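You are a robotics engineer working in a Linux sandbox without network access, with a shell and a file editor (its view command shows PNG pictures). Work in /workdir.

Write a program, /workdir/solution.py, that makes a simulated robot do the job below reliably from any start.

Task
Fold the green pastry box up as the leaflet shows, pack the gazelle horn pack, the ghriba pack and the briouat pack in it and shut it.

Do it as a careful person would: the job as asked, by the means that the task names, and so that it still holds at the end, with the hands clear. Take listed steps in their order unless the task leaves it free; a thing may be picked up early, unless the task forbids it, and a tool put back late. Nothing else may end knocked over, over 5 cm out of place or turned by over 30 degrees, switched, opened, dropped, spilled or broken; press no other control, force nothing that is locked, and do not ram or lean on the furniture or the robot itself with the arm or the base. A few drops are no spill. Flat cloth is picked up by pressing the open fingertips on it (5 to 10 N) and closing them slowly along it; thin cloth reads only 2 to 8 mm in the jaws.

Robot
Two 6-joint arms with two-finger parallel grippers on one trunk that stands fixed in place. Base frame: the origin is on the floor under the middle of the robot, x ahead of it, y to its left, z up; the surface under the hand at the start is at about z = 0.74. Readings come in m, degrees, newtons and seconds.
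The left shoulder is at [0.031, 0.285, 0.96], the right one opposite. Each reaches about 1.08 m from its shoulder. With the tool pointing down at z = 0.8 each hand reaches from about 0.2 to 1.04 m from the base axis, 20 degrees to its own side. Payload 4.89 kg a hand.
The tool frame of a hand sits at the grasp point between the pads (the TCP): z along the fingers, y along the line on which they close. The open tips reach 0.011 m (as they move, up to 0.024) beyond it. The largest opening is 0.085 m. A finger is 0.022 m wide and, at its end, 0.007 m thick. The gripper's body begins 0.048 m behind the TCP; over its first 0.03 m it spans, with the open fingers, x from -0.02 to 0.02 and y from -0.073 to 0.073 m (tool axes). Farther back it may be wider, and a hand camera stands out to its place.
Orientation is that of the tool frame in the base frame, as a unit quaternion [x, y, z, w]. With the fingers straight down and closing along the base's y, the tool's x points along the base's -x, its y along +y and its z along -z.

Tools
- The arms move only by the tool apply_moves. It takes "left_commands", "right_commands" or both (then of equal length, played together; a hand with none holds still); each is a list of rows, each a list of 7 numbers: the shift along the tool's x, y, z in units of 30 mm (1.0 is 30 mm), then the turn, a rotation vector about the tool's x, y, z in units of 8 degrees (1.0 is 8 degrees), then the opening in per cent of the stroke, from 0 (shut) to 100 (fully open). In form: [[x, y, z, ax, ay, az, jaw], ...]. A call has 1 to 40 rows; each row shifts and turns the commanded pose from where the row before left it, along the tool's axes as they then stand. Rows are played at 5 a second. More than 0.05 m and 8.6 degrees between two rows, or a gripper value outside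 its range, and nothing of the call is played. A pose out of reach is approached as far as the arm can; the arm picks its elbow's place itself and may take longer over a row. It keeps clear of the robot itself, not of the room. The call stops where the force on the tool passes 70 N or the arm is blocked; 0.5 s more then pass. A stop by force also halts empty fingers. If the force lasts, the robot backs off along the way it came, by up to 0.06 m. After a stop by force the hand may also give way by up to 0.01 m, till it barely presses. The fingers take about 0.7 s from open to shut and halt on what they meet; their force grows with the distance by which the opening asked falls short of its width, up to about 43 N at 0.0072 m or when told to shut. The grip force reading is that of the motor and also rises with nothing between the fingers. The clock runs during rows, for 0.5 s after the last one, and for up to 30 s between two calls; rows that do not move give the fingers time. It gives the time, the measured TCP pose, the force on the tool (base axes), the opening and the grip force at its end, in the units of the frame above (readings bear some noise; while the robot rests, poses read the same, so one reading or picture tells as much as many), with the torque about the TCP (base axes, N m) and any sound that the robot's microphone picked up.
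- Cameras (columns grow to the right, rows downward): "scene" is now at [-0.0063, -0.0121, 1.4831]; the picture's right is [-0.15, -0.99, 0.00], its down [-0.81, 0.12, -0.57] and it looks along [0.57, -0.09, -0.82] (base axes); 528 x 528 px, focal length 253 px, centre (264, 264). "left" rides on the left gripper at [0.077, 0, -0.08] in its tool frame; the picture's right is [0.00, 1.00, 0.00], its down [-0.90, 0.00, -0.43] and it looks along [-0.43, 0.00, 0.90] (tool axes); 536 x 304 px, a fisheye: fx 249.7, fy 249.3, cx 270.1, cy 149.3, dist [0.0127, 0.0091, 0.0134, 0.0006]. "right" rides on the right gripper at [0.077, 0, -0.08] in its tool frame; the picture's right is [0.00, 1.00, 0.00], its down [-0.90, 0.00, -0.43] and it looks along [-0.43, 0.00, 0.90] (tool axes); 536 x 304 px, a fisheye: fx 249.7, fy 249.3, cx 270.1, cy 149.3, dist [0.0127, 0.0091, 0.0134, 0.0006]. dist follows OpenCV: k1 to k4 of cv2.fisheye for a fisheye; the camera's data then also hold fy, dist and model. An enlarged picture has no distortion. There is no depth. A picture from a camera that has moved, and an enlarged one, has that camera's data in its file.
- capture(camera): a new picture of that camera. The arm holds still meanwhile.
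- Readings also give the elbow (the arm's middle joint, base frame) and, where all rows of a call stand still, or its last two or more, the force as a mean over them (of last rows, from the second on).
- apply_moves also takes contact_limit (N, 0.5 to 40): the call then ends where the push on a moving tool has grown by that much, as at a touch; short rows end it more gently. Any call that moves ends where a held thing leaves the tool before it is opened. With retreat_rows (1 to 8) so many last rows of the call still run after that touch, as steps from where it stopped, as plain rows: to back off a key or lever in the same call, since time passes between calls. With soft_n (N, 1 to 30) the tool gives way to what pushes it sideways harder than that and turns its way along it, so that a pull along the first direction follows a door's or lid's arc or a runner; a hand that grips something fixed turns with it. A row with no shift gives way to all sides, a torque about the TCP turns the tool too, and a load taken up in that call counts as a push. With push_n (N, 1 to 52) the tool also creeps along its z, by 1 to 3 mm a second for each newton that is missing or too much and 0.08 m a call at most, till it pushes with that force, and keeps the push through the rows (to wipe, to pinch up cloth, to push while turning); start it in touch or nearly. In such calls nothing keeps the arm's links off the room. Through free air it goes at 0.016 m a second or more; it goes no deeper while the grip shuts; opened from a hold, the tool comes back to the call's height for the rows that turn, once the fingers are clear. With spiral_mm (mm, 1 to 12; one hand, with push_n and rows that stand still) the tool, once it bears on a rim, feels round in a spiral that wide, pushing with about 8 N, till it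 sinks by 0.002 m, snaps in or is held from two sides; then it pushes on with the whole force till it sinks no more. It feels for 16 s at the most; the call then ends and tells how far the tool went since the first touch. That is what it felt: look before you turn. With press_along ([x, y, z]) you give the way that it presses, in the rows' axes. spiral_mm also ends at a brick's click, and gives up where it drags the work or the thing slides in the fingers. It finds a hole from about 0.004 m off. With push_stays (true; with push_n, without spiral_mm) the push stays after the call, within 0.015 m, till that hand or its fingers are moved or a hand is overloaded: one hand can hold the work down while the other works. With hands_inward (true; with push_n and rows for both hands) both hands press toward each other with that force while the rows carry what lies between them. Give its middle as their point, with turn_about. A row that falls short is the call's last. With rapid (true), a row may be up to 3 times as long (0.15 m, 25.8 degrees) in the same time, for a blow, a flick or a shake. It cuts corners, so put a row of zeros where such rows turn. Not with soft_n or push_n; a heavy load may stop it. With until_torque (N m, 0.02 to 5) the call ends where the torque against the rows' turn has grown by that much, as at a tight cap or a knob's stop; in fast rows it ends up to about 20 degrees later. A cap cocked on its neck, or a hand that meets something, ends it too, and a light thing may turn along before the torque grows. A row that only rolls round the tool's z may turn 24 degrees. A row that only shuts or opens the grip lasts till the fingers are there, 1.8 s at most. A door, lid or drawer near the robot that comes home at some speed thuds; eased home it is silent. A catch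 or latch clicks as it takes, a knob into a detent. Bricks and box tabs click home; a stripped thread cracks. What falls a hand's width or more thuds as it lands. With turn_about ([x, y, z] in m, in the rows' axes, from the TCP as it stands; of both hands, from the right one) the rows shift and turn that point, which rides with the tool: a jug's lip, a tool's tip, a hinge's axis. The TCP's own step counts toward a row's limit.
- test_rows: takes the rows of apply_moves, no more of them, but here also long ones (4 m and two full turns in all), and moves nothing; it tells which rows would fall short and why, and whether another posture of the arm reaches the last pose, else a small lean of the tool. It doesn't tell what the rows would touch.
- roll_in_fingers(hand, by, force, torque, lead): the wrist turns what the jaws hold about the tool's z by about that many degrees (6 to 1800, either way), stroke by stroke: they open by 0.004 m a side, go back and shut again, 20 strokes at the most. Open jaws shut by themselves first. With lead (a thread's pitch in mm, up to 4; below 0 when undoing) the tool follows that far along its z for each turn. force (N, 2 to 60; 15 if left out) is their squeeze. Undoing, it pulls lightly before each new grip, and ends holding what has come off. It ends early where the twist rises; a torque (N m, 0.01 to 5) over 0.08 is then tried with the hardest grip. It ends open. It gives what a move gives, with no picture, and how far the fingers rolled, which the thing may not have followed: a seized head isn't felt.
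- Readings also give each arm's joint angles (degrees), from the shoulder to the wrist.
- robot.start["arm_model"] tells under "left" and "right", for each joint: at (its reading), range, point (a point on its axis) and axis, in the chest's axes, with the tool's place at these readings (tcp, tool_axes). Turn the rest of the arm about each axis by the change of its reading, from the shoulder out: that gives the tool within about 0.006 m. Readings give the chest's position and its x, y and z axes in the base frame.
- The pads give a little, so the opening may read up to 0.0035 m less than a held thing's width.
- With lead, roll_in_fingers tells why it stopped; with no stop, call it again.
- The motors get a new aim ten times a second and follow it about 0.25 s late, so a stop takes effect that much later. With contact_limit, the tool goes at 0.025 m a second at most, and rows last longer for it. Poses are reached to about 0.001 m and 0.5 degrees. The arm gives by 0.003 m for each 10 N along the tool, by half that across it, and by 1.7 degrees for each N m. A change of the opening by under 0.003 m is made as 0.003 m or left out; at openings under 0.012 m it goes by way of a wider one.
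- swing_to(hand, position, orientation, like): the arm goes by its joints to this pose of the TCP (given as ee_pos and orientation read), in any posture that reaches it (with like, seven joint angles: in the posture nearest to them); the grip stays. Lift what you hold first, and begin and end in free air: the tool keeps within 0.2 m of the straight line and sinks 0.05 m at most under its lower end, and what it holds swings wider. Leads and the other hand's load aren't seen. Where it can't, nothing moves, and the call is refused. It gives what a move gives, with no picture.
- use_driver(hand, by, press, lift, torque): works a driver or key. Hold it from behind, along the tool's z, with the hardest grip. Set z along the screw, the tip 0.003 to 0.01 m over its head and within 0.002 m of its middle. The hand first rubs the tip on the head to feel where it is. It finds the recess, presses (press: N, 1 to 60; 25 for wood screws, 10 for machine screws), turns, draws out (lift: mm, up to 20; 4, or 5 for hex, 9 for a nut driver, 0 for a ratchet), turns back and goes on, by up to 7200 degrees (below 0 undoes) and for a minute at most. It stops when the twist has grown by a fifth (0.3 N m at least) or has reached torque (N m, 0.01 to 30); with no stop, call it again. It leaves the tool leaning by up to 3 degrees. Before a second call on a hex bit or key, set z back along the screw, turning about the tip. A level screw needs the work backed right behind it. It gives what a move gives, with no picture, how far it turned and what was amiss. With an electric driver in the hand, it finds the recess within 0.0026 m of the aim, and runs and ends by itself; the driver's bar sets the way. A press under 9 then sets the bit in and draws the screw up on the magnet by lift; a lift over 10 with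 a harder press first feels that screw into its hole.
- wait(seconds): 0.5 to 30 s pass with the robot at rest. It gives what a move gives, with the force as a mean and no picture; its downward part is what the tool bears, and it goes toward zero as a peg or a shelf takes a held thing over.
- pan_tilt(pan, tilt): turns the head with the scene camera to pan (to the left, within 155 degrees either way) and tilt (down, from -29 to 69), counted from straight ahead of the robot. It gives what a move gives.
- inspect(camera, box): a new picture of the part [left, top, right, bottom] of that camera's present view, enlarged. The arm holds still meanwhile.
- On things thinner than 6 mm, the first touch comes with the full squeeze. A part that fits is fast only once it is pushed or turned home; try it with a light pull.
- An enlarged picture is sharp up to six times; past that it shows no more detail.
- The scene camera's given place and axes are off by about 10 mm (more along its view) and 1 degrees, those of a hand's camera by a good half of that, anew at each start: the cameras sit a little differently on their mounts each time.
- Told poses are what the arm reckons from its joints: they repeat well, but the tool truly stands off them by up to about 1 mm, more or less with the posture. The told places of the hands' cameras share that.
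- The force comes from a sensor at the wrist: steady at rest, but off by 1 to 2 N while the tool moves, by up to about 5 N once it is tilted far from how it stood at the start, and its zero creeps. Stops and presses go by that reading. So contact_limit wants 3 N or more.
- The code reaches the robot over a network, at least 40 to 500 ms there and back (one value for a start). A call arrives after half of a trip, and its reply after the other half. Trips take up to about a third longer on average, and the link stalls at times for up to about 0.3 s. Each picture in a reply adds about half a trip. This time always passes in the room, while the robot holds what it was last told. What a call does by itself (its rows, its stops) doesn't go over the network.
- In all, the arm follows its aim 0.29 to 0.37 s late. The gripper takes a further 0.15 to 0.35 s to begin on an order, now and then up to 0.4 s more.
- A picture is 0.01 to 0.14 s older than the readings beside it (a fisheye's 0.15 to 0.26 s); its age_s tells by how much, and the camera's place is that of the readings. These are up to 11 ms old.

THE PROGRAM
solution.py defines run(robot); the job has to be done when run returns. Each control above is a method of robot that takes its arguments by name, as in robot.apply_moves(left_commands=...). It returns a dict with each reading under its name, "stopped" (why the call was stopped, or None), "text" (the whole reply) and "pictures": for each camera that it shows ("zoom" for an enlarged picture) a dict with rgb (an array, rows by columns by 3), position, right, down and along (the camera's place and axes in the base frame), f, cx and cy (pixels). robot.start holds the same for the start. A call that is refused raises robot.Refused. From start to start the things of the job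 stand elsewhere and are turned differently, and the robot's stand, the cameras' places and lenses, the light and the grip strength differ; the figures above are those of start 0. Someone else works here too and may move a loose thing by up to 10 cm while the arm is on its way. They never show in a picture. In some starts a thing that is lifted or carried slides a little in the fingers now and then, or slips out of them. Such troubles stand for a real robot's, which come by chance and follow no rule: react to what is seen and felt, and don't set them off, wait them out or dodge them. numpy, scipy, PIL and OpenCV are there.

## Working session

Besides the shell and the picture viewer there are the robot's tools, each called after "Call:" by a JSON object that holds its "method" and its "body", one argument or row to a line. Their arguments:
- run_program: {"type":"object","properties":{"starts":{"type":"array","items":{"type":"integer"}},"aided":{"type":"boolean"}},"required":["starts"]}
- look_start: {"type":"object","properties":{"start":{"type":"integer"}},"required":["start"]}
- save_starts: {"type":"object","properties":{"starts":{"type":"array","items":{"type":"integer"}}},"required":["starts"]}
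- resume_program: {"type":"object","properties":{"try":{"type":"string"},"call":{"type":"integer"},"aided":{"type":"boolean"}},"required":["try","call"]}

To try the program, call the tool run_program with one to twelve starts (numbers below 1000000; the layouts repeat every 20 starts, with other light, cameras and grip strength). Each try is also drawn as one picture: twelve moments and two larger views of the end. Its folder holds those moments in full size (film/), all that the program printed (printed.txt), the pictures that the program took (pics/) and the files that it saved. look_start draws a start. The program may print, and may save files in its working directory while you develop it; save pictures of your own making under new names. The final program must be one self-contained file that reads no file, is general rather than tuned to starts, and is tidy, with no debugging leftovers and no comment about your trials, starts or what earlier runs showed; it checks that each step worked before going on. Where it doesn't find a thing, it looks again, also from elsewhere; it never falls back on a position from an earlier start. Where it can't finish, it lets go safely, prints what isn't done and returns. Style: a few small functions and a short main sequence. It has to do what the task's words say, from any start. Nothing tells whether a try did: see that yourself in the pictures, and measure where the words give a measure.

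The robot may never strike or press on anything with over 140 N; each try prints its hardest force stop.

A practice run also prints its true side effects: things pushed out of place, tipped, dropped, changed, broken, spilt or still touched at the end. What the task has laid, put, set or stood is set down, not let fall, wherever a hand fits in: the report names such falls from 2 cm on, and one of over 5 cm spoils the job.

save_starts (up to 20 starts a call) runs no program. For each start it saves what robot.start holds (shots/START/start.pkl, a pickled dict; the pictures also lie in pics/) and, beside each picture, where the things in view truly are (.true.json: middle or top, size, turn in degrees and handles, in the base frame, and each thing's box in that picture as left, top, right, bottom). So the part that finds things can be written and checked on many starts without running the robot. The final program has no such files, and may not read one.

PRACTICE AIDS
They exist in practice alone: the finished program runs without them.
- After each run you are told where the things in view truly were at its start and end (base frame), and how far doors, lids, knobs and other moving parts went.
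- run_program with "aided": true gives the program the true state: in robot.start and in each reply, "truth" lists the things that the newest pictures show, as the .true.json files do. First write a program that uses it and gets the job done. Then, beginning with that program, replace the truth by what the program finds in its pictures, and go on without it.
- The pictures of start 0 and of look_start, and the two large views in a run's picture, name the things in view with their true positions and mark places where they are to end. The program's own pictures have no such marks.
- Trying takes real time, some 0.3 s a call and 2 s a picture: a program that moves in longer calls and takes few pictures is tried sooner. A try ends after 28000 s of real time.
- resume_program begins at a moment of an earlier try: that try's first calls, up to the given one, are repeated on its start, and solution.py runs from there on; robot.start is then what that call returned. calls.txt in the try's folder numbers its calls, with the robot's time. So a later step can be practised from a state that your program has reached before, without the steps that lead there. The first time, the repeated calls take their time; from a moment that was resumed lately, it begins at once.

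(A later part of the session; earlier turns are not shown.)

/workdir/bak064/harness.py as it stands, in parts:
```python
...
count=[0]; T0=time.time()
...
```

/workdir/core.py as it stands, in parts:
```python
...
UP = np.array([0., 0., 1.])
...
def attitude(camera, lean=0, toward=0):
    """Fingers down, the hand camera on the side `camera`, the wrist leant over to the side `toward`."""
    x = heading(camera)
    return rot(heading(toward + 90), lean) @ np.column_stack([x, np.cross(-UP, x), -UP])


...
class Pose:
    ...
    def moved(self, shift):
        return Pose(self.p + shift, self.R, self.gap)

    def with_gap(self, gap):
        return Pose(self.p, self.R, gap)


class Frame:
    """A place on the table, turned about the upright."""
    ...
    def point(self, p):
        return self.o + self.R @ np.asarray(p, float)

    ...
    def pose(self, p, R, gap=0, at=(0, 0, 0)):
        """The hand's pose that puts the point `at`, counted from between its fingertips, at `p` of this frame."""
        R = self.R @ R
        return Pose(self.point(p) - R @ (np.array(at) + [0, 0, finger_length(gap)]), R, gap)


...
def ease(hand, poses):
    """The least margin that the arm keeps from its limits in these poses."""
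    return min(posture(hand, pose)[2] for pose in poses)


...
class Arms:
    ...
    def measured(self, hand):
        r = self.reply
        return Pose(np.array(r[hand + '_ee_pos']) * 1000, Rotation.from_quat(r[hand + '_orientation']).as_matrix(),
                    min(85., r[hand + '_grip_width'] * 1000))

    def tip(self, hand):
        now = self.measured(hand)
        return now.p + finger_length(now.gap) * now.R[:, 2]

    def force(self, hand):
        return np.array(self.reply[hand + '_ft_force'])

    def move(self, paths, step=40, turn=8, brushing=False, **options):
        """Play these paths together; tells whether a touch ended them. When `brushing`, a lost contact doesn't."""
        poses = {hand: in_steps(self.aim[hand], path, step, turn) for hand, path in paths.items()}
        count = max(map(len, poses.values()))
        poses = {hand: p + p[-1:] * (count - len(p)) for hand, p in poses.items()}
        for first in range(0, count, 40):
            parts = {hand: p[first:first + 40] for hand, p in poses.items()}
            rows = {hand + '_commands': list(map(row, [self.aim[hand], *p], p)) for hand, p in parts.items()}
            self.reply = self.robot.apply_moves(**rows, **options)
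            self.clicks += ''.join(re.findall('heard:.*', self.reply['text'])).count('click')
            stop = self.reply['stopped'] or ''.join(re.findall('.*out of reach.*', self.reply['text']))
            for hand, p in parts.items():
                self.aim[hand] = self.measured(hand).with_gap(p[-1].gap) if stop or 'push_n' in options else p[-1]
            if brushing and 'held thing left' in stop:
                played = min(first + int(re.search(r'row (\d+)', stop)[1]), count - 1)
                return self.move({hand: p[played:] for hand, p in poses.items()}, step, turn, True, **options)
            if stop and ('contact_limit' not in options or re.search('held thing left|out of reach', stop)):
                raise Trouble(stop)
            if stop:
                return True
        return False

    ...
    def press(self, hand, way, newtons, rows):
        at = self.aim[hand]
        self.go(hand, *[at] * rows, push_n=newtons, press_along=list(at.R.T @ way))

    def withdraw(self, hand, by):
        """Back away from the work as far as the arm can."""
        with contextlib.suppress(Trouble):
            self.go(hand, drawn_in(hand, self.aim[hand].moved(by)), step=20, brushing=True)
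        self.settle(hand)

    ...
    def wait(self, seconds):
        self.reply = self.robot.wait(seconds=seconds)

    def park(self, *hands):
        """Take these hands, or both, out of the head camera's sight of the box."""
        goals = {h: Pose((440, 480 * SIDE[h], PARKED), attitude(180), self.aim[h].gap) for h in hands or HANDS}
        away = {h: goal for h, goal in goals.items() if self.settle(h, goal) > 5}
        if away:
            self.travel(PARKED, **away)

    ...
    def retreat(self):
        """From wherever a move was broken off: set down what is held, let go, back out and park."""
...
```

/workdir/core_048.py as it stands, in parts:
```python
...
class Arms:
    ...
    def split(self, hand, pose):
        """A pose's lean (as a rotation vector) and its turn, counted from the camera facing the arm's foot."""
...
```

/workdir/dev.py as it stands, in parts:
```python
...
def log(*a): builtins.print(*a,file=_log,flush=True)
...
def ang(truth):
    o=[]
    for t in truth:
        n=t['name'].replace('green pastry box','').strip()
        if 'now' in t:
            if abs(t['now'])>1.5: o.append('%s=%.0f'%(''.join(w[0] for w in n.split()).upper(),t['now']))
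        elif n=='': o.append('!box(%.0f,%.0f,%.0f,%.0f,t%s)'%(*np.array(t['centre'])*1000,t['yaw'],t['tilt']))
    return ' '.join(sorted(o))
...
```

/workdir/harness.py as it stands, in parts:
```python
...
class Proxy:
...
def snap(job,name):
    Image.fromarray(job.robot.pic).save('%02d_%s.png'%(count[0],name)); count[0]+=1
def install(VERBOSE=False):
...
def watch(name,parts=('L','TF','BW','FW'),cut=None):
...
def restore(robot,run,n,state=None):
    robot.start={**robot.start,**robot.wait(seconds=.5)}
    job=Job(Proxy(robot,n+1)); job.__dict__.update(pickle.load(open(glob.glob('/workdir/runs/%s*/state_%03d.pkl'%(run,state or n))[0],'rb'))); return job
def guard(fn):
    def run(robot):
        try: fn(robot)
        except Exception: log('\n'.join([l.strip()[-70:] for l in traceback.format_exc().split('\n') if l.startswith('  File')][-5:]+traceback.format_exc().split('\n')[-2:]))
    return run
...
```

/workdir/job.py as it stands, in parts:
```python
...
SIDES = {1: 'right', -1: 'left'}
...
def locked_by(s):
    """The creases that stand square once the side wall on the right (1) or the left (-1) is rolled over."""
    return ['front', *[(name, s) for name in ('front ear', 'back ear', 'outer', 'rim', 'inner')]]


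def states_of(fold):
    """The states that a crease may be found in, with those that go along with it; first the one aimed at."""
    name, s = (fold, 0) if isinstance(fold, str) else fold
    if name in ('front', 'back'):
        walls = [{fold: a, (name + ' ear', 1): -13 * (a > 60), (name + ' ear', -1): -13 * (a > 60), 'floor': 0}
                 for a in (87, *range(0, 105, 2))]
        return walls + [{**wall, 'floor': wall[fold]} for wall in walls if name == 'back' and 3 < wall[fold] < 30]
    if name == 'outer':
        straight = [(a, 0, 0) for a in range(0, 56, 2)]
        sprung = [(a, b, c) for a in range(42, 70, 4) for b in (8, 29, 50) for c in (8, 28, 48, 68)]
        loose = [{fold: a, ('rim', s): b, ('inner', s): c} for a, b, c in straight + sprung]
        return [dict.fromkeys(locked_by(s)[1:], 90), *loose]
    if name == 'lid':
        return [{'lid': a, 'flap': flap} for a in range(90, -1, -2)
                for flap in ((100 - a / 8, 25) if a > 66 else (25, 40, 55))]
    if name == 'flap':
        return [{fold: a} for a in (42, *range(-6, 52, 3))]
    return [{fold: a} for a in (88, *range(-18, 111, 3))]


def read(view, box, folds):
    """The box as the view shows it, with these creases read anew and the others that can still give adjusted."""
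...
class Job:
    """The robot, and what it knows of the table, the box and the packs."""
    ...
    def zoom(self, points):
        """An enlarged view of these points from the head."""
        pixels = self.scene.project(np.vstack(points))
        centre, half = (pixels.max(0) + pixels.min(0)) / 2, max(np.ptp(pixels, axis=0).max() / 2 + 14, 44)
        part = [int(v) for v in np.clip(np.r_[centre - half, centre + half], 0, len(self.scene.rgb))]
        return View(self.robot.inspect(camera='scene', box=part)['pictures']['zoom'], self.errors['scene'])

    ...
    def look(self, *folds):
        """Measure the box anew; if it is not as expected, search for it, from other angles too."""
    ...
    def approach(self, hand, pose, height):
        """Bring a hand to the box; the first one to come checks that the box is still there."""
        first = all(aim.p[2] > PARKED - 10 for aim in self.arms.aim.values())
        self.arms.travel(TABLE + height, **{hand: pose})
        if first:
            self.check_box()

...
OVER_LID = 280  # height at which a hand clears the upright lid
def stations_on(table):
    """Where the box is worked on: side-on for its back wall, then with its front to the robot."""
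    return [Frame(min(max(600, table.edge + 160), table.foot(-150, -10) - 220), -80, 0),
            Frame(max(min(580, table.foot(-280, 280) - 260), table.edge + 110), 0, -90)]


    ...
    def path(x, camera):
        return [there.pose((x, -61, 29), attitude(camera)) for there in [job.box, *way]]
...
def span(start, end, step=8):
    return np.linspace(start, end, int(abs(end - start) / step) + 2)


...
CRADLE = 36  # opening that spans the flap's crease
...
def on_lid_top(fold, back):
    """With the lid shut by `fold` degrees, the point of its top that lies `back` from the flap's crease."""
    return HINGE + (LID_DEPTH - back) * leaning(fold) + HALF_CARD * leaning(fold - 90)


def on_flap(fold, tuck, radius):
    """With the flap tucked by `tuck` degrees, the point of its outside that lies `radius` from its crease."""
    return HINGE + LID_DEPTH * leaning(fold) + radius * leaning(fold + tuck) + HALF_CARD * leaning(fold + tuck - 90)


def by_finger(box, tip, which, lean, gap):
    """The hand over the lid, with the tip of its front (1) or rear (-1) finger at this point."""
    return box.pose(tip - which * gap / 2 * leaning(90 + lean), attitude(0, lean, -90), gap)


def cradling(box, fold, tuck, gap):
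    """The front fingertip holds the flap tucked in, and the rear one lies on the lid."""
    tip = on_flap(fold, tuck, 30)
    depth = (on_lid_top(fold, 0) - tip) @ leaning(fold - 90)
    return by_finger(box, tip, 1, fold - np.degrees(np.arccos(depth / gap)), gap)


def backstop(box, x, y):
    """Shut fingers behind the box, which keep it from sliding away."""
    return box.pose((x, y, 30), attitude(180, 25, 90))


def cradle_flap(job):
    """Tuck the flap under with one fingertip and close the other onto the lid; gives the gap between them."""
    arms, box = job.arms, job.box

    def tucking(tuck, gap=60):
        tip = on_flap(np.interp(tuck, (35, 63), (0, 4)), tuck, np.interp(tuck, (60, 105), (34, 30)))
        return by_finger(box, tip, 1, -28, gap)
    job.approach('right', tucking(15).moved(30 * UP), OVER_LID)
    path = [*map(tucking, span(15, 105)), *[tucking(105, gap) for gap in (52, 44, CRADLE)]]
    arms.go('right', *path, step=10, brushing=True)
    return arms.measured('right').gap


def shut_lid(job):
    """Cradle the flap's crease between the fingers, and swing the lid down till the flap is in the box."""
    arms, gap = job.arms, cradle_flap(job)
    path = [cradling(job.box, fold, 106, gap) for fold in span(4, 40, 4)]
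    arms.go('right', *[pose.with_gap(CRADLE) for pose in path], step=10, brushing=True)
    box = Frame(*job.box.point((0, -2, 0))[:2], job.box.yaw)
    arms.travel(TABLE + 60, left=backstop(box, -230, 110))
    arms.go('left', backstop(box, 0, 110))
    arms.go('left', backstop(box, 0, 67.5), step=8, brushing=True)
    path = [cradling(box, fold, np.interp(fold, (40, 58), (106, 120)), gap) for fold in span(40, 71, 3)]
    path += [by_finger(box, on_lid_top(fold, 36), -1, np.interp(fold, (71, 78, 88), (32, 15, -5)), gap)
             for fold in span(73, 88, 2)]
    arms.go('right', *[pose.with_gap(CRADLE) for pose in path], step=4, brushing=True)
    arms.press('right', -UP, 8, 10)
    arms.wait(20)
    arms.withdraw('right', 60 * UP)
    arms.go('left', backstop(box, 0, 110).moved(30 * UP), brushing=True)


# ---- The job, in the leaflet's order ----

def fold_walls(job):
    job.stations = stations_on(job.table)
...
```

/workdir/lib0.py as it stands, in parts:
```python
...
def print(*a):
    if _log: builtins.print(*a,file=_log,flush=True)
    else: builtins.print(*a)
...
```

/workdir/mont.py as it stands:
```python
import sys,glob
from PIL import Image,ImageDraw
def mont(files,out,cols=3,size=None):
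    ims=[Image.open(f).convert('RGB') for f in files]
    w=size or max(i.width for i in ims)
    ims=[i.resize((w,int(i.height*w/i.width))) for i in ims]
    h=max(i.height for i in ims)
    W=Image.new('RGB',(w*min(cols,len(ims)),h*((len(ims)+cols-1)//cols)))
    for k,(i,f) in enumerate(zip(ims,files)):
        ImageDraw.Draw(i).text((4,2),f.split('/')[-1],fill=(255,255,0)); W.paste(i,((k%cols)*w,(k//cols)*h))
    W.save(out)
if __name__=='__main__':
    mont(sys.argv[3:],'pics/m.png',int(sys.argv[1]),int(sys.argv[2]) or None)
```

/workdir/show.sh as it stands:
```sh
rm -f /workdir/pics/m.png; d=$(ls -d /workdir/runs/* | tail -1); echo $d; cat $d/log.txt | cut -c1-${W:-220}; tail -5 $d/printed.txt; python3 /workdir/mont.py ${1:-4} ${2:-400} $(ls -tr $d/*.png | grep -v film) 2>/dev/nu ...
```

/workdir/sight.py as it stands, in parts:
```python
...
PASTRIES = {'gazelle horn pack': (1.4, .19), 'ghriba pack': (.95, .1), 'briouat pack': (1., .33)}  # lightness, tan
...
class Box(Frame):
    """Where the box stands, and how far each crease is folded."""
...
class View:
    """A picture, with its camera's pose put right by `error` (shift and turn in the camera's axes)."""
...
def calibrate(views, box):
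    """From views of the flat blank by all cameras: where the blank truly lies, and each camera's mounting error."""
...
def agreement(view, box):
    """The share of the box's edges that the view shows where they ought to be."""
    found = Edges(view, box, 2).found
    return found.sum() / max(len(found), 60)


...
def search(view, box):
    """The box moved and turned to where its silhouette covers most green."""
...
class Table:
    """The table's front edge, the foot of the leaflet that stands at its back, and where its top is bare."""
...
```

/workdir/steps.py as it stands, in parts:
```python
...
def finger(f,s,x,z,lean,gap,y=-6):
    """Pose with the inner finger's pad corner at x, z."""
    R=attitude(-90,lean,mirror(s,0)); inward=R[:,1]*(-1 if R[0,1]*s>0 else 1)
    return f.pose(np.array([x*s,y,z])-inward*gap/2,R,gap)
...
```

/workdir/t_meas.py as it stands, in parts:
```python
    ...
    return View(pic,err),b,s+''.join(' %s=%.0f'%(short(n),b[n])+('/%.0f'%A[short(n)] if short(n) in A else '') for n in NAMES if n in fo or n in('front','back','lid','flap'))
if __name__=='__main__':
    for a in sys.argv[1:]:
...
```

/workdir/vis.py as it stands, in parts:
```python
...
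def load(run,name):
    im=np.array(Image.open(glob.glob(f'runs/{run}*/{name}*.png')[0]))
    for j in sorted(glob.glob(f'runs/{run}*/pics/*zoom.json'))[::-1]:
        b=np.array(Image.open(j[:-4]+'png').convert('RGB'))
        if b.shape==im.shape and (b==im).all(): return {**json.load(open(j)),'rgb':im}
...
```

```bash
cd /workdir && cat > recal.py <<'E'
"""python3 recal.py RUNDIR : redo the survey offline and write RUNDIR/state_000.pkl"""
import sys,glob,json,pickle
from job import *
from PIL import Image
d=glob.glob('runs/%s*'%sys.argv[1])[0]
fs=[f for f in sorted(glob.glob(d+'/pics/*.json')) if not f.split('/')[-1].startswith('000')]
def pic(f): return {**json.load(open(f)),'rgb':np.array(Image.open(f[:-4]+'png').convert('RGB'))}
Z=np.zeros(6); box=search(View(pic(fs[0]),Z),Box({'x':600,'y':0,'yaw':0}))
views=[(k,View(pic(f),Z)) for k,f in zip(('scene','left','left','right','right'),fs[1:6])]
box,errors=calibrate(views,box); print([round(agreement(v,box),2) for _,v in views],box.o,box.yaw)
scene=View(pic(fs[6]),errors['scene']); table=Table(scene)
pickle.dump(dict(errors=errors,box=box,scene=scene,table=table,stations=stations_on(table)[1:],packed=[],attempt=0),open(d+'/state_000.pkl','wb'))
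print(stations_on(table)[1].o)
E
python3 recal.py 072_start72
cat >> harness.py <<'E'
def at_closing(robot,run,n,lid=0,flap=38):
    robot.start={**robot.start,**robot.wait(seconds=.5)}
    job=Job(Proxy(robot,n+1)); job.__dict__.update(pickle.load(open(glob.glob('/workdir/runs/%s*/state_000.pkl'%run)[0],'rb')))
    st=job.stations[0]; job.packed=list(PASTRIES)
    job.box=Box({'x':st.o[0],'y':0,'yaw':-90,'back':90,'lid':lid,'flap':flap,**{k:90 for s in SIDES for k in [*locked_by(s),('wing',s)]}})
    return job
E
cat > solution.py <<'E'
import sys; sys.path.insert(0,'/workdir'); import harness as H, job as J
from harness import *
install()
def go(robot):
    job=at_closing(robot,'072_start72',435,20,100); a=job.arms
    def rep(): job.zoom([job.box.point((x,y,z)) for x in(-130,130) for y,z in((-90,0),(60,200))]); snap(job,'w'); log(job.robot.n,ang(job.robot.truth),a.measured('right').gap,a.reply['right_grip_force'],a.force('right'),a.tip('right'))
    rep()
    for i in range(3): a.wait(.5); rep()
run=guard(go)
E
```

```text
[np.float64(1.0), np.float64(0.86), np.float64(0.98), np.float64(0.9), np.float64(0.96)] [540.43656705 119.93331172 740.        ] 83.87633580536875
[552.   0. 740.]
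```

Call:
{"method": "resume_program", "body": {
  "try": "072_start72",
  "call": 435,
  "aided": true
}}

```text
start 72: the program ran to its end; ended at 959 s after 8 calls; force stops 0; side effects: feast box lid is still touched; feast box flap is still touched; picture: runs/073_start72/film.png
truly, at the start (base frame, m): green pastry box middle [0.541, 0.121, 0.741], turned 84.0 degrees; gazelle horn pack middle [0.412, -0.248, 0.749], turned 30.0 degrees; green pastry box inside top [0.537, 0.121, 0.743], turned 84.0 degrees; ghriba pack middle [0.509, 0.47, 0.749], turned 70.0 degrees; briouat pack middle [0.602, -0.16, 0.749], turned 129.0 degrees; green pastry box right inner wall middle [0.559, 0.304, 0.741], turned to 0.0 degrees (shut 90.0, open 0.0); green pastry box right wall top middle [0.556, 0.275, 0.741], turned to 0.0 degrees (shut 90.0, open 0.0); green pastry box right front ear middle [0.636, 0.233, 0.741], turned to -0.0 degrees (shut 90.0, open 0.0); green pastry box right outer wall middle [0.553, 0.245, 0.741], turned to -0.0 degrees (shut 90.0, open 0.0); green pastry box right back ear middle [0.469, 0.249, 0.741], turned to 0.0 degrees (shut 90.0, open 0.0); green pastry box left inner wall middle [0.522, -0.062, 0.741], turned to 0.0 degrees (shut 90.0, open 0.0); green pastry box front wall middle [0.625, 0.112, 0.741], turned to 0.0 degrees (shut 90.0, open 0.0); green pastry box left wall top middle [0.525, -0.033, 0.741], turned to 0.0 degrees (shut 90.0, open 0.0); green pastry box left front ear middle [0.612, -0.008, 0.741], turned to -0.0 degrees (shut 90.0, open 0.0); green pastry box left outer wall middle [0.528, -0.004, 0.741], turned to -0.0 degrees (shut 90.0, open 0.0); green pastry box right lid wing middle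 [0.381, 0.244, 0.741], turned to 0.0 degrees (shut 90.0, open 0.0)
truly, at the end (base frame, m): green pastry box middle [0.552, -0.004, 0.741], turned -92.0 degrees; gazelle horn pack middle [0.546, -0.062, 0.752], turned 87.0 degrees; green pastry box inside top [0.556, -0.004, 0.743], turned -92.0 degrees; ghriba pack middle [0.553, 0.052, 0.752], turned 88.0 degrees; briouat pack middle [0.551, -0.005, 0.752], turned 87.0 degrees; green pastry box tuck flap middle [0.525, -0.003, 0.866], turned to 105.7 degrees (shut 90.0, open 0.0); green pastry box lid middle [0.574, -0.005, 0.84], turned to 36.8 degrees (shut 90.0, open 0.0); green pastry box right lid wing middle [0.554, -0.091, 0.829], turned to 89.4 degrees (shut 90.0, open 0.0); green pastry box left lid wing middle [0.561, 0.083, 0.829], turned to 91.2 degrees (shut 90.0, open 0.0); green pastry box front wall middle [0.493, -0.001, 0.768], turned to 90.1 degrees (shut 90.0, open 0.0); green pastry box right wall top middle [0.548, -0.099, 0.794], turned to 92.2 degrees (shut 90.0, open 0.0); green pastry box left wall top middle [0.556, 0.091, 0.794], turned to 92.4 degrees (shut 90.0, open 0.0); green pastry box back wall middle [0.61, -0.006, 0.768], turned to 91.4 degrees (shut 90.0, open 0.0); green pastry box right inner wall middle [0.548, -0.095, 0.768], turned to 87.0 degrees (shut 90.0, open 0.0); green pastry box left inner wall middle [0.555, 0.088, 0.768], turned to 86.9 degrees (shut 90.0, open 0.0); green pastry box right front ear middle [0.515, -0.097, 0.767], turned to 89.5 degrees (shut 90.0, open 0.0)
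truly, parts that move: green pastry box right inner wall turns from 90 (shut) to 0 (open) degrees: 0 at the start, 0 to 109.4 on the way, 87 at the end; green pastry box right wall top turns from 90 (shut) to 0 (open) degrees: 0 at the start, -0.4 to 98 on the way, 92.2 at the end; green pastry box right front ear turns from 90 (shut) to 0 (open) degrees: -0 at the start, -27.2 to 146.4 on the way, 89.5 at the end; green pastry box right outer wall turns from 90 (shut) to 0 (open) degrees: -0 at the start, -0.1 to 90.5 on the way, 89.5 at the end; green pastry box right back ear turns from 90 (shut) to 0 (open) degrees: 0 at the start, -27.8 to 144.7 on the way, 89.5 at the end; green pastry box left inner wall turns from 90 (shut) to 0 (open) degrees: 0 at the start, 0 to 108.5 on the way, 86.9 at the end; green pastry box front wall turns from 90 (shut) to 0 (open) degrees: 0 at the start, 0 to 145.9 on the way, 90.1 at the end; green pastry box left wall top turns from 90 (shut) to 0 (open) degrees: 0 at the start, -1.3 to 94.7 on the way, 92.4 at the end
```

```bash
cd /workdir && ./show.sh 4 320; cat runs/073_start72/trace.txt
```

```text
/workdir/runs/073_start72
437 !box(552,-4,741,-92,t0) BW=91 FW=90 L=37 LIW=87 LLW=91 LWT=92 RFE=90 RIW=87 RLW=89 RWT=92 TF=106 36.8 1.7 [-0.9 -1.   2.6] [537.   -3.5 861.5]
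439 !box(552,-4,741,-92,t0) BW=91 FW=90 L=37 LIW=87 LLW=91 LWT=92 RFE=90 RIW=87 RLW=89 RWT=92 TF=106 36.8 1.5 [-0.9 -1.2  2.9] [537.   -3.5 861.5]
441 !box(552,-4,741,-92,t0) BW=91 FW=90 L=37 LIW=87 LLW=91 LWT=92 RFE=90 RIW=87 RLW=89 RWT=92 TF=106 36.8 0.7 [-0.9 -1.2  2.6] [537.1  -3.5 861.5]
443 !box(552,-4,741,-92,t0) BW=91 FW=90 L=37 LIW=87 LLW=91 LWT=92 RFE=90 RIW=87 RLW=89 RWT=92 TF=106 36.8 1.3 [-0.6 -1.1  2.8] [537.1  -3.5 861.5]
438 wait t957 l [ 440.   480.2 1000.3] F[0.6 1.7 0.8] g50.0 r [534.2  -3.3 884.4] F[-0.9 -1.2  2.9] g36.8 
440 wait t958 l [ 440.   480.2 1000.3] F[0.8 1.9 0.9] g50.0 r [534.3  -3.3 884.4] F[-0.9 -1.2  2.6] g36.8 
442 wait t959 l [ 440.   480.2 1000.3] F[0.9 1.8 0.7] g50.0 r [534.3  -3.3 884.4] F[-0.6 -1.1  2.8] g36.8 
```

```bash
cd /workdir && head -12 tidy1.py && cat > edit6.py <<'E'
def edit(path,pairs):
    s=open(path).read()
    for a,b in pairs:
        assert s.count(a)==1,(s.count(a),a); s=s.replace(a,b)
    open(path,'w').write(s)
if __name__=='__main__':
  edit('core.py',[
('''        """Play these paths together; tells whether a touch ended them. When `brushing`, a lost contact doesn't."""
''','''        """Play these paths together; tells whether a touch ended them.

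        They go on after a lost contact if the hand is only `brushing` along the card, or is not one that moves.
        """
'''),
('''            if brushing and 'held thing left' in stop:
''','''            if 'held thing left' in stop and (brushing or not any(f'({hand} hand)' in stop for hand in paths)):
'''),
('''step, turn, True, **options)''','''step, turn, brushing, **options)'''),
])
  s=open('job.py').read()
  a=s.index('def backstop(box, x, y):'); b=s.index('# ---- The job, in the leaflet')
  s=s[:a]+'''def backstop(box, x, y):
    return box.pose((x, y, 30), attitude(180, 25, 90))


def back_up(job):
    """Set the left hand's shut fingers behind the box, so that it cannot slide away."""
    job.approach('left', backstop(job.box, -230, 108), 60)
    job.arms.go('left', backstop(job.box, 0, 108))
    job.arms.go('left', backstop(job.box, 0, 65.5), step=8, brushing=True)


def cradle_flap(job, fold):
    """Tuck the flap under with one fingertip, the lid giving way till `fold`, and close the other onto the lid."""
    box = job.box

    def tucking(tuck, gap=60):
        lid = np.interp(tuck - box['flap'], (-4, 24), (box['lid'], fold))
        return by_finger(box, on_flap(lid, tuck, np.interp(tuck, (60, 105), (34, 30))), 1, fold - 32, gap)
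    path = [*map(tucking, span(box['flap'] - 24, 105)), *[tucking(105, gap) for gap in (52, 44, CRADLE)]]
    job.approach('right', path[0].moved(30 * UP), OVER_LID)
    job.arms.go('right', *path, step=10, brushing=True)


def swing(job, path, step):
    job.arms.go('right', *[pose.with_gap(CRADLE) for pose in path], step=step, brushing=True)


def tuck_in(job):
    """Cradle the flap's crease between the fingers, and swing the lid down till the flap is in the box."""
    box, fold = job.box, min(job.box['lid'] + (4 if job.box['lid'] < 8 else 10), 60)
    if fold >= 40:
        back_up(job)
    cradle_flap(job, fold)
    gap = job.arms.measured('right').gap
    if fold < 40:
        swing(job, [cradling(box, a, 106, gap) for a in span(fold, 40, 4)], 10)
        back_up(job)
    box = Frame(*box.point((0, -2, 0))[:2], box.yaw)
    swing(job, [cradling(box, a, np.interp(a, (40, 58), (106, 120)), gap) for a in span(max(fold, 40), 71, 3)], 4)


def shut_lid(job):
    """Tuck the flap in, and press the lid home with the rear finger."""
    arms, box = job.arms, job.box

    def pushing(fold):
        return by_finger(box, on_lid_top(fold, 34), -1, np.interp(fold, (71, 78, 88), (32, 15, -5)), CRADLE + 1)
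    if box['flap'] < 85:
        tuck_in(job)
    else:
        back_up(job)
        job.approach('right', pushing(73).moved(30 * UP), OVER_LID)
    swing(job, map(pushing, span(73, 88, 2)), 4)
    arms.press('right', -UP, 8, 10)
    arms.wait(20)
    arms.withdraw('right', 60 * UP)
    arms.go('left', backstop(box, 0, 108).moved(30 * UP), brushing=True)


'''+s[b:]
  open('job.py','w').write(s)
  edit('job.py',[("((100 - a / 8, 25) if a > 66 else (25, 40, 55))]","((100 - a / 8, 65) if a > 66 else (40, 55, 70))]")])
E
cp job.py job_072.py; cp core.py core_072.py; python3 edit6.py
cat > solution.py <<'E'
import sys; sys.path.insert(0,'/workdir'); import harness as H, job as J
from harness import *
install(); H.ZTOP=170; watch('shut_lid',('L','TF'),cut=5)
def go(robot):
    job=at_closing(robot,'072_start72',435); a=job.arms
    a.retreat(); job.look('lid'); log(job.box['lid'],job.box['flap'],ang(job.robot.truth))
    job.fold('shutting the lid', ['lid'], 86, J.shut_lid, tries=2); log(ang(job.robot.truth))
run=guard(go)
E
```

```text
def edit(path, pairs):
    s=open(path).read()
    for a,b in pairs:
        assert s.count(a)==1,(path,s.count(a),a)
        s=s.replace(a,b)
    open(path,'w').write(s)

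edit('core.py',[
("""TABLE = 740.
PARKED = 1000.
""","""TABLE = 740.    # height of the table top
PARKED = 1000.  # height at which the hands wait
```

Call:
{"method": "resume_program", "body": {
  "try": "072_start72",
  "call": 435,
  "aided": true
}}

```text
start 72: the program ran to its end; ended at 1031 s after 43 calls; force stops 0; side effects: none; picture: runs/074_start72/film.png
truly, at the start (base frame, m): green pastry box middle [0.541, 0.121, 0.741], turned 84.0 degrees; gazelle horn pack middle [0.412, -0.248, 0.749], turned 30.0 degrees; green pastry box inside top [0.537, 0.121, 0.743], turned 84.0 degrees; ghriba pack middle [0.509, 0.47, 0.749], turned 70.0 degrees; briouat pack middle [0.602, -0.16, 0.749], turned 129.0 degrees; green pastry box right inner wall middle [0.559, 0.304, 0.741], turned to 0.0 degrees (shut 90.0, open 0.0); green pastry box right wall top middle [0.556, 0.275, 0.741], turned to 0.0 degrees (shut 90.0, open 0.0); green pastry box right front ear middle [0.636, 0.233, 0.741], turned to -0.0 degrees (shut 90.0, open 0.0); green pastry box right outer wall middle [0.553, 0.245, 0.741], turned to -0.0 degrees (shut 90.0, open 0.0); green pastry box right back ear middle [0.469, 0.249, 0.741], turned to 0.0 degrees (shut 90.0, open 0.0); green pastry box left inner wall middle [0.522, -0.062, 0.741], turned to 0.0 degrees (shut 90.0, open 0.0); green pastry box front wall middle [0.625, 0.112, 0.741], turned to 0.0 degrees (shut 90.0, open 0.0); green pastry box left wall top middle [0.525, -0.033, 0.741], turned to 0.0 degrees (shut 90.0, open 0.0); green pastry box left front ear middle [0.612, -0.008, 0.741], turned to -0.0 degrees (shut 90.0, open 0.0); green pastry box left outer wall middle [0.528, -0.004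, 0.741], turned to -0.0 degrees (shut 90.0, open 0.0); green pastry box right lid wing middle [0.381, 0.244, 0.741], turned to 0.0 degrees (shut 90.0, open 0.0)
truly, at the end (base frame, m): green pastry box middle [0.551, -0.003, 0.741], turned -93.0 degrees; gazelle horn pack middle [0.545, -0.062, 0.752], turned 87.0 degrees; green pastry box inside top [0.555, -0.003, 0.743], turned -93.0 degrees; ghriba pack middle [0.552, 0.054, 0.752], turned 87.0 degrees; briouat pack middle [0.549, -0.004, 0.752], turned 87.0 degrees; green pastry box right wall top middle [0.546, -0.098, 0.794], turned to 92.2 degrees (shut 90.0, open 0.0)
truly, parts that move: green pastry box right inner wall turns from 90 (shut) to 0 (open) degrees: 0 at the start, 0 to 87 on the way, 87 at the end; green pastry box right wall top turns from 90 (shut) to 0 (open) degrees: 0 at the start, 0 to 92.2 on the way, 92.2 at the end; green pastry box right front ear turns from 90 (shut) to 0 (open) degrees: -0 at the start, -0 to -0 on the way, -0 at the end; green pastry box right outer wall turns from 90 (shut) to 0 (open) degrees: -0 at the start, -0 to 89.5 on the way, 89.5 at the end; green pastry box right back ear turns from 90 (shut) to 0 (open) degrees: 0 at the start, 0 to 0 on the way, 0 at the end; green pastry box left inner wall turns from 90 (shut) to 0 (open) degrees: 0 at the start, 0 to 86.9 on the way, 86.9 at the end; green pastry box front wall turns from 90 (shut) to 0 (open) degrees: 0 at the start, 0 to 90.1 on the way, 89.4 at the end; green pastry box left wall top turns from 90 (shut) to 0 (open) degrees: 0 at the start, 0 to 92.4 on the way, 92.3 at the end
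```

```bash
cd /workdir && ./show.sh 6 210
```

```text
/workdir/runs/074_start72
 441 t963 r15 a0.90 (551,-5,-92.8) err 1.2 -0.6 -0.5 L=19
18.582545258084387 64.82775090138394 !box(552,-4,741,-92,t0) LLW=91 RLW=89 RWT=92
lid @ 441
   w 445 r [  0.  13. 161.] [1. 1. 1.] g60.8  [-1.  1.] L=20 TF=68
   w 447 r [  0.  11. 135.] [ 2. -2.  4.] g61.6  [-2.  1.] L=26 TF=100
   w 449 r [  0.  -1. 136.] [1. 1. 2.] g36.8  [-2.  9.] L=30 TF=92
   w 451 r [  0. -15. 122.] [1. 2. 2.] g36.4  [-2.  9.] L=41 TF=92
   w 455 l [ -0. 108.  30.] [-1.  3. -0.] g0.0  [-2.  9.] L=41 TF=91
   w 458 l [-1. 67. 31.] [-3.  7.  0.] g0.0  [-2.  1.] L=38 TF=102
   w 460 r [ -0. -26. 104.] [ 1. -3.  4.] g36.4  [-2.  1.] L=50 TF=106
   w 462 r [ -0. -32.  82.] [ 1. -3.  3.] g36.4  [-2.  1.] L=63 TF=112
   w 464 r [ -0. -34.  74.] [ 1. -3.  3.] g36.0  [-2.  1.] L=68 TF=113
   w 466 r [ -0. -40.  68.] [ 2. -0.  3.] g35.1  [-2. -0.] L=77 TF=100
   w 468 r [ -0. -41.  62.] [0. 0. 3.] g35.1  [-2. -0.] L=86 TF=94
   w 470 r [ -0. -41.  55.] [1. 0. 5.] g35.1  [-2. -0.] L=91 TF=88
   w 473 r [ -0. -41. 113.] [ 1. -0.  1.] g35.1  [-2. -0.] L=91 TF=88
   w 475 l [  0. 108.  60.] [-1.  4. -0.] g0.0  [-2. -0.] L=91 TF=88
 478 t1031 r102 a0.98 (549,-4,-93.3) err 0.7 -1.7 -0.4 L=92
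!box(551,-3,741,-93,t0) RWT=92
```

```bash
cd /workdir && python3 - <<'E'
from edit6 import edit
edit('job.py',[
('''    box, fold = job.box, min(job.box['lid'] + (4 if job.box['lid'] < 8 else 10), 60)
    if fold >= 40:
        back_up(job)
    cradle_flap(job, fold)
    gap = job.arms.measured('right').gap
    if fold < 40:
        swing(job, [cradling(box, a, 106, gap) for a in span(fold, 40, 4)], 10)
        back_up(job)
    box = Frame(*box.point((0, -2, 0))[:2], box.yaw)
    swing(job, [cradling(box, a, np.interp(a, (40, 58), (106, 120)), gap) for a in span(max(fold, 40), 71, 3)], 4)
''','''    box, lid = job.box, job.box['lid']
    if lid < 12:
        gap, fold = cradle_flap(job, lid + 4), 40
        swing(job, [cradling(box, a, 106, gap) for a in span(lid + 4, fold, 4)], 10)
        back_up(job)
    else:
        fold = np.clip(lid + 20, 44, 60)
        back_up(job)
        gap = cradle_flap(job, fold)
    box = Frame(*box.point((0, -2, 0))[:2], box.yaw)
    swing(job, [cradling(box, a, np.interp(a, (40, 58), (106, 120)), gap) for a in span(fold, 71, 3)], 4)
'''),
('''    """Tuck the flap under with one fingertip, the lid giving way till `fold`, and close the other onto the lid."""
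''','''    """Tuck the flap under with one fingertip, and close the other onto the lid; gives the gap between them.

    Meanwhile the lid gives way, till it is shut by `fold` degrees.
    """
'''),
('''    job.arms.go('right', *path, step=10, brushing=True)


def swing''','''    job.arms.go('right', *path, step=10, brushing=True)
    return job.arms.measured('right').gap


def swing'''),
])
E
cat > solution.py <<'E'
import sys; sys.path.insert(0,'/workdir'); import harness as H, job as J, job_072 as O
from harness import *
install(); H.ZTOP=170; watch('shut_lid',('L','TF'),cut=5)
def go(robot):
    job=at_closing(robot,'072_start72',435); a=job.arms
    a.retreat(); job.look('lid'); log(job.box['lid'],job.box['flap'],ang(job.robot.truth))
    O.shut_lid(job); a.park(); job.look('lid'); log(job.box['lid'],job.box['flap'],ang(job.robot.truth))
    job.fold('shutting the lid', ['lid'], 86, J.shut_lid, tries=2); log(ang(job.robot.truth))
run=guard(go)
E
```

```text
(no output)
```

Call:
{"method": "resume_program", "body": {
  "try": "072_start72",
  "call": 435,
  "aided": true
}}

```text
start 72: the program ran to its end; ended at 1087 s after 52 calls; force stops 0; side effects: none; picture: runs/075_start72/film.png
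truly, at the start (base frame, m): green pastry box middle [0.541, 0.121, 0.741], turned 84.0 degrees; gazelle horn pack middle [0.412, -0.248, 0.749], turned 30.0 degrees; green pastry box inside top [0.537, 0.121, 0.743], turned 84.0 degrees; ghriba pack middle [0.509, 0.47, 0.749], turned 70.0 degrees; briouat pack middle [0.602, -0.16, 0.749], turned 129.0 degrees; green pastry box right inner wall middle [0.559, 0.304, 0.741], turned to 0.0 degrees (shut 90.0, open 0.0); green pastry box right wall top middle [0.556, 0.275, 0.741], turned to 0.0 degrees (shut 90.0, open 0.0); green pastry box right front ear middle [0.636, 0.233, 0.741], turned to -0.0 degrees (shut 90.0, open 0.0); green pastry box right outer wall middle [0.553, 0.245, 0.741], turned to -0.0 degrees (shut 90.0, open 0.0); green pastry box right back ear middle [0.469, 0.249, 0.741], turned to 0.0 degrees (shut 90.0, open 0.0); green pastry box left inner wall middle [0.522, -0.062, 0.741], turned to 0.0 degrees (shut 90.0, open 0.0); green pastry box front wall middle [0.625, 0.112, 0.741], turned to 0.0 degrees (shut 90.0, open 0.0); green pastry box left wall top middle [0.525, -0.033, 0.741], turned to 0.0 degrees (shut 90.0, open 0.0); green pastry box left front ear middle [0.612, -0.008, 0.741], turned to -0.0 degrees (shut 90.0, open 0.0); green pastry box left outer wall middle [0.528, -0.004, 0.741], turned to -0.0 degrees (shut 90.0, open 0.0); green pastry box right lid wing middle [0.381, 0.244, 0.741], turned to 0.0 degrees (shut 90.0, open 0.0)
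truly, at the end (base frame, m): green pastry box middle [0.537, -0.003, 0.741], turned -93.0 degrees; gazelle horn pack middle [0.532, -0.062, 0.752], turned 86.0 degrees; green pastry box inside top [0.541, -0.003, 0.743], turned -93.0 degrees; ghriba pack middle [0.541, 0.053, 0.752], turned 87.0 degrees; briouat pack middle [0.538, -0.004, 0.752], turned 86.0 degrees; green pastry box right wall top middle [0.532, -0.098, 0.794], turned to 92.1 degrees (shut 90.0, open 0.0)
truly, parts that move: green pastry box right inner wall turns from 90 (shut) to 0 (open) degrees: 0 at the start, 0 to 87.1 on the way, 87.1 at the end; green pastry box right wall top turns from 90 (shut) to 0 (open) degrees: 0 at the start, 0 to 92.2 on the way, 92.1 at the end; green pastry box right front ear turns from 90 (shut) to 0 (open) degrees: -0 at the start, -0 to -0 on the way, -0 at the end; green pastry box right outer wall turns from 90 (shut) to 0 (open) degrees: -0 at the start, -0 to 89.5 on the way, 89.5 at the end; green pastry box right back ear turns from 90 (shut) to 0 (open) degrees: 0 at the start, 0 to 0 on the way, 0 at the end; green pastry box left inner wall turns from 90 (shut) to 0 (open) degrees: 0 at the start, 0 to 87 on the way, 87 at the end; green pastry box front wall turns from 90 (shut) to 0 (open) degrees: 0 at the start, 0 to 91 on the way, 89.7 at the end; green pastry box left wall top turns from 90 (shut) to 0 (open) degrees: 0 at the start, 0 to 92.4 on the way, 92.2 at the end
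```

```bash
cd /workdir && ./show.sh 6 210
```

```text
/workdir/runs/075_start72
 441 t963 r18 a0.90 (551,-5,-92.8) err 1.2 -0.6 -0.5 L=19
18.582545258084387 64.82775090138394 !box(552,-4,741,-92,t0) LLW=91 RLW=89 RWT=92
 457 t1024 r88 a0.92 (539,-5,-93.2) err 1.5 -0.6 -0.3 L=49
49.16965687348406 68.43110582070476 !box(540,-4,741,-93,t0) RLW=89 RWT=92
lid @ 457
   w 461 l [ -1. 107.  29.] [-1.  3. -0.] g0.0  [-2.  1.] L=53
   w 463 l [-1. 65. 30.] [-2.  4. -1.] g0.0  [-1. -1.] L=53
   w 467 r [  1. -34. 118.] [ 0. -1.  1.] g60.3  [-1. -1.] L=57 TF=66
   w 469 r [  0. -28.  95.] [ 0. -4.  2.] g52.8  [-2. -1.] L=63 TF=102
   w 471 r [  0. -35.  92.] [ 0. -3.  1.] g36.8  [-2. -1.] L=63 TF=102
   w 473 r [  0. -33.  72.] [ 0. -5.  1.] g37.2  [-2. -0.] L=74 TF=115
   w 475 r [  0. -39.  67.] [ 1. -4.  4.] g36.8  [-2. -1.] L=79 TF=98
   w 477 r [ -0. -40.  61.] [ 1. -1.  2.] g35.6  [-2. -2.] L=87 TF=92
   w 479 r [ -0. -40.  54.] [2. 0. 7.] g36.4  [-2. -2.] L=92 TF=88
   w 482 r [  1. -40. 112.] [ 2.  1. -0.] g36.0  [-2. -2.] L=92 TF=88
   w 484 l [ -0. 107.  59.] [-2.  4. -0.] g0.0  [-2. -2.] L=92 TF=88
 487 t1086 r168 a0.98 (536,-4,-93.6) err 0.6 -0.5 -0.7 L=92
!box(537,-3,741,-93,t0) RWT=92
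```

```bash
cd /workdir && cat > solution.py <<'E'
import sys; sys.path.insert(0,'/workdir'); import harness as H, job as J
from harness import *
install(); H.ZTOP=170; watch('shut_lid',('L','TF'),cut=5); watch('tuck_in',('L','TF'),cut=5)
def go(robot):
    job=at_closing(robot,'072_start72',435); a=job.arms
    a.retreat(); job.look('lid'); log(job.box['lid'],job.box['flap'],ang(job.robot.truth))
    J.tuck_in(job); box=job.box
    swing(job,[by_finger(box, on_lid_top(fold, 34), -1, np.interp(fold, (71, 78, 88), (32, 15, -5)), CRADLE + 1) for fold in (73,75,77)],4)
    a.retreat(); job.look('lid'); log(job.box['lid'],job.box['flap'],ang(job.robot.truth))
    J.tuck_in=H.tuck_in
    job.fold('shutting the lid', ['lid'], 86, J.shut_lid, tries=2); log(ang(job.robot.truth))
run=guard(go)
E
```

```text
(no output)
```

Call:
{"method": "resume_program", "body": {
  "try": "072_start72",
  "call": 435,
  "aided": true
}}

```text
start 72: the program ran to its end; ended at 978 s after 14 calls; force stops 0; side effects: none; picture: runs/076_start72/film.png
truly, at the start (base frame, m): green pastry box middle [0.541, 0.121, 0.741], turned 84.0 degrees; gazelle horn pack middle [0.412, -0.248, 0.749], turned 30.0 degrees; green pastry box inside top [0.537, 0.121, 0.743], turned 84.0 degrees; ghriba pack middle [0.509, 0.47, 0.749], turned 70.0 degrees; briouat pack middle [0.602, -0.16, 0.749], turned 129.0 degrees; green pastry box right inner wall middle [0.559, 0.304, 0.741], turned to 0.0 degrees (shut 90.0, open 0.0); green pastry box right wall top middle [0.556, 0.275, 0.741], turned to 0.0 degrees (shut 90.0, open 0.0); green pastry box right front ear middle [0.636, 0.233, 0.741], turned to -0.0 degrees (shut 90.0, open 0.0); green pastry box right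 outer wall middle [0.553, 0.245, 0.741], turned to -0.0 degrees (shut 90.0, open 0.0); green pastry box right back ear middle [0.469, 0.249, 0.741], turned to 0.0 degrees (shut 90.0, open 0.0); green pastry box left inner wall middle [0.522, -0.062, 0.741], turned to 0.0 degrees (shut 90.0, open 0.0); green pastry box front wall middle [0.625, 0.112, 0.741], turned to 0.0 degrees (shut 90.0, open 0.0); green pastry box left wall top middle [0.525, -0.033, 0.741], turned to 0.0 degrees (shut 90.0, open 0.0); green pastry box left front ear middle [0.612, -0.008, 0.741], turned to -0.0 degrees (shut 90.0, open 0.0); green pastry box left outer wall middle [0.528, -0.004, 0.741], turned to -0.0 degrees (shut 90.0, open 0.0); green pastry box right lid wing middle [0.381, 0.244, 0.741], turned to 0.0 degrees (shut 90.0, open 0.0)
truly, at the end (base frame, m): green pastry box middle [0.551, -0.004, 0.741], turned -92.0 degrees; gazelle horn pack middle [0.546, -0.062, 0.752], turned 87.0 degrees; green pastry box inside top [0.555, -0.004, 0.743], turned -92.0 degrees; ghriba pack middle [0.553, 0.052, 0.752], turned 88.0 degrees; briouat pack middle [0.55, -0.005, 0.752], turned 87.0 degrees; green pastry box back wall middle [0.609, -0.006, 0.768], turned to 91.2 degrees (shut 90.0, open 0.0); green pastry box lid middle [0.59, -0.005, 0.849], turned to 17.9 degrees (shut 90.0, open 0.0); green pastry box tuck flap middle [0.549, -0.004, 0.907], turned to 59.9 degrees (shut 90.0, open 0.0); green pastry box right lid wing middle [0.568, -0.092, 0.844], turned to 89.4 degrees (shut 90.0, open 0.0); green pastry box left lid wing middle [0.575, 0.082, 0.844], turned to 91.2 degrees (shut 90.0, open 0.0); green pastry box right inner wall middle [0.547, -0.095, 0.768],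 turned to 87.0 degrees (shut 90.0, open 0.0); green pastry box right wall top middle [0.547, -0.099, 0.794], turned to 92.2 degrees (shut 90.0, open 0.0); green pastry box left inner wall middle [0.555, 0.088, 0.768], turned to 86.9 degrees (shut 90.0, open 0.0); green pastry box left wall top middle [0.555, 0.091, 0.794], turned to 92.4 degrees (shut 90.0, open 0.0); green pastry box right outer wall middle [0.547, -0.102, 0.768], turned to 89.5 degrees (shut 90.0, open 0.0); green pastry box left outer wall middle [0.555, 0.095, 0.768], turned to 89.5 degrees (shut 90.0, open 0.0)
truly, parts that move: green pastry box right inner wall turns from 90 (shut) to 0 (open) degrees: 0 at the start, 0 to 87 on the way, 87 at the end; green pastry box right wall top turns from 90 (shut) to 0 (open) degrees: 0 at the start, 0 to 92.2 on the way, 92.2 at the end; green pastry box right front ear turns from 90 (shut) to 0 (open) degrees: -0 at the start, -0 to -0 on the way, -0 at the end; green pastry box right outer wall turns from 90 (shut) to 0 (open) degrees: -0 at the start, -0 to 89.5 on the way, 89.5 at the end; green pastry box right back ear turns from 90 (shut) to 0 (open) degrees: 0 at the start, 0 to 0 on the way, 0 at the end; green pastry box left inner wall turns from 90 (shut) to 0 (open) degrees: 0 at the start, 0 to 86.9 on the way, 86.9 at the end; green pastry box front wall turns from 90 (shut) to 0 (open) degrees: 0 at the start, 0 to 90.1 on the way, 90.1 at the end; green pastry box left wall top turns from 90 (shut) to 0 (open) degrees: 0 at the start, 0 to 92.4 on the way, 92.4 at the end
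```

```bash
cd /workdir && ./show.sh 6 210
```

```text
/workdir/runs/076_start72
 441 t963 r15 a0.90 (551,-5,-92.8) err 1.2 -0.6 -0.5 L=19
18.582545258084387 64.82775090138394 !box(552,-4,741,-92,t0) LLW=91 RLW=89 RWT=92
   w 446 l [  0. 108.  31.] [-1.  3. -1.] g0.0  [-1.  1.] L=18 TF=60
   w 448 l [ 0. 66. 31.] [-1.  3. -1.] g0.0  [-1. -0.] L=18
File "/workdir/job.py", line 731, in tuck_in
File "/workdir/job.py", line 712, in cradle_flap
File "/workdir/job.py", line 106, in approach
File "/workdir/core.py", line 202, in travel
File "/workdir/core.py", line 172, in move
core.Trouble: right hand out of reach, approached as far as the arm can: row 13 (row 13: the arm would meet the other arm; short by 0.013 m and 2.0 degrees)
```

```bash
cd /workdir && python3 - <<'E'
from edit6 import edit
edit('job.py',[("attitude(180, 25, 90))","attitude(175, 35, 130))")])
from job import *
print(attitude(175,35,130).round(2))
for x0 in (480,540,600):
    b=Frame(x0,0,-90); print([round(ease('left',[backstop(b,x,y)])) for x,y in((-230,108),(0,108),(0,65))])
E
```

```text
[[-0.91  0.17  0.37]
 [-0.01  0.9  -0.44]
 [-0.41 -0.41 -0.82]]
[76, 96, 97]
[77, 68, 88]
[67, 40, 60]
```

Call:
{"method": "resume_program", "body": {
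  "try": "072_start72",
  "call": 435,
  "aided": true
}}

```text
start 72: the program ran to its end; ended at 1060 s after 58 calls; force stops 0; side effects: none; picture: runs/077_start72/film.png
truly, at the start (base frame, m): green pastry box middle [0.541, 0.121, 0.741], turned 84.0 degrees; gazelle horn pack middle [0.412, -0.248, 0.749], turned 30.0 degrees; green pastry box inside top [0.537, 0.121, 0.743], turned 84.0 degrees; ghriba pack middle [0.509, 0.47, 0.749], turned 70.0 degrees; briouat pack middle [0.602, -0.16, 0.749], turned 129.0 degrees; green pastry box right inner wall middle [0.559, 0.304, 0.741], turned to 0.0 degrees (shut 90.0, open 0.0); green pastry box right wall top middle [0.556, 0.275, 0.741], turned to 0.0 degrees (shut 90.0, open 0.0); green pastry box right front ear middle [0.636, 0.233, 0.741], turned to -0.0 degrees (shut 90.0, open 0.0); green pastry box right outer wall middle [0.553, 0.245, 0.741], turned to -0.0 degrees (shut 90.0, open 0.0); green pastry box right back ear middle [0.469, 0.249, 0.741], turned to 0.0 degrees (shut 90.0, open 0.0); green pastry box left inner wall middle [0.522, -0.062, 0.741], turned to 0.0 degrees (shut 90.0, open 0.0); green pastry box front wall middle [0.625, 0.112, 0.741], turned to 0.0 degrees (shut 90.0, open 0.0); green pastry box left wall top middle [0.525, -0.033, 0.741], turned to 0.0 degrees (shut 90.0, open 0.0); green pastry box left front ear middle [0.612, -0.008, 0.741], turned to -0.0 degrees (shut 90.0, open 0.0); green pastry box left outer wall middle [0.528, -0.004, 0.741], turned to -0.0 degrees (shut 90.0, open 0.0); green pastry box right lid wing middle [0.381, 0.244, 0.741], turned to 0.0 degrees (shut 90.0, open 0.0)
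truly, at the end (base frame, m): green pastry box middle [0.55, -0.003, 0.741], turned -93.0 degrees; gazelle horn pack middle [0.543, -0.062, 0.752], turned 86.0 degrees; green pastry box inside top [0.554, -0.004, 0.743], turned -93.0 degrees; ghriba pack middle [0.552, 0.053, 0.752], turned 87.0 degrees; briouat pack middle [0.549, -0.005, 0.752], turned 86.0 degrees; green pastry box right wall top middle [0.545, -0.098, 0.794], turned to 92.2 degrees (shut 90.0, open 0.0)
truly, parts that move: green pastry box right inner wall turns from 90 (shut) to 0 (open) degrees: 0 at the start, 0 to 87 on the way, 87 at the end; green pastry box right wall top turns from 90 (shut) to 0 (open) degrees: 0 at the start, 0 to 92.2 on the way, 92.2 at the end; green pastry box right front ear turns from 90 (shut) to 0 (open) degrees: -0 at the start, -0 to -0 on the way, -0 at the end; green pastry box right outer wall turns from 90 (shut) to 0 (open) degrees: -0 at the start, -0 to 89.5 on the way, 89.5 at the end; green pastry box right back ear turns from 90 (shut) to 0 (open) degrees: 0 at the start, 0 to 0 on the way, 0 at the end; green pastry box left inner wall turns from 90 (shut) to 0 (open) degrees: 0 at the start, 0 to 86.9 on the way, 86.9 at the end; green pastry box front wall turns from 90 (shut) to 0 (open) degrees: 0 at the start, 0 to 90.1 on the way, 89.4 at the end; green pastry box left wall top turns from 90 (shut) to 0 (open) degrees: 0 at the start, 0 to 92.4 on the way, 92.3 at the end
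```

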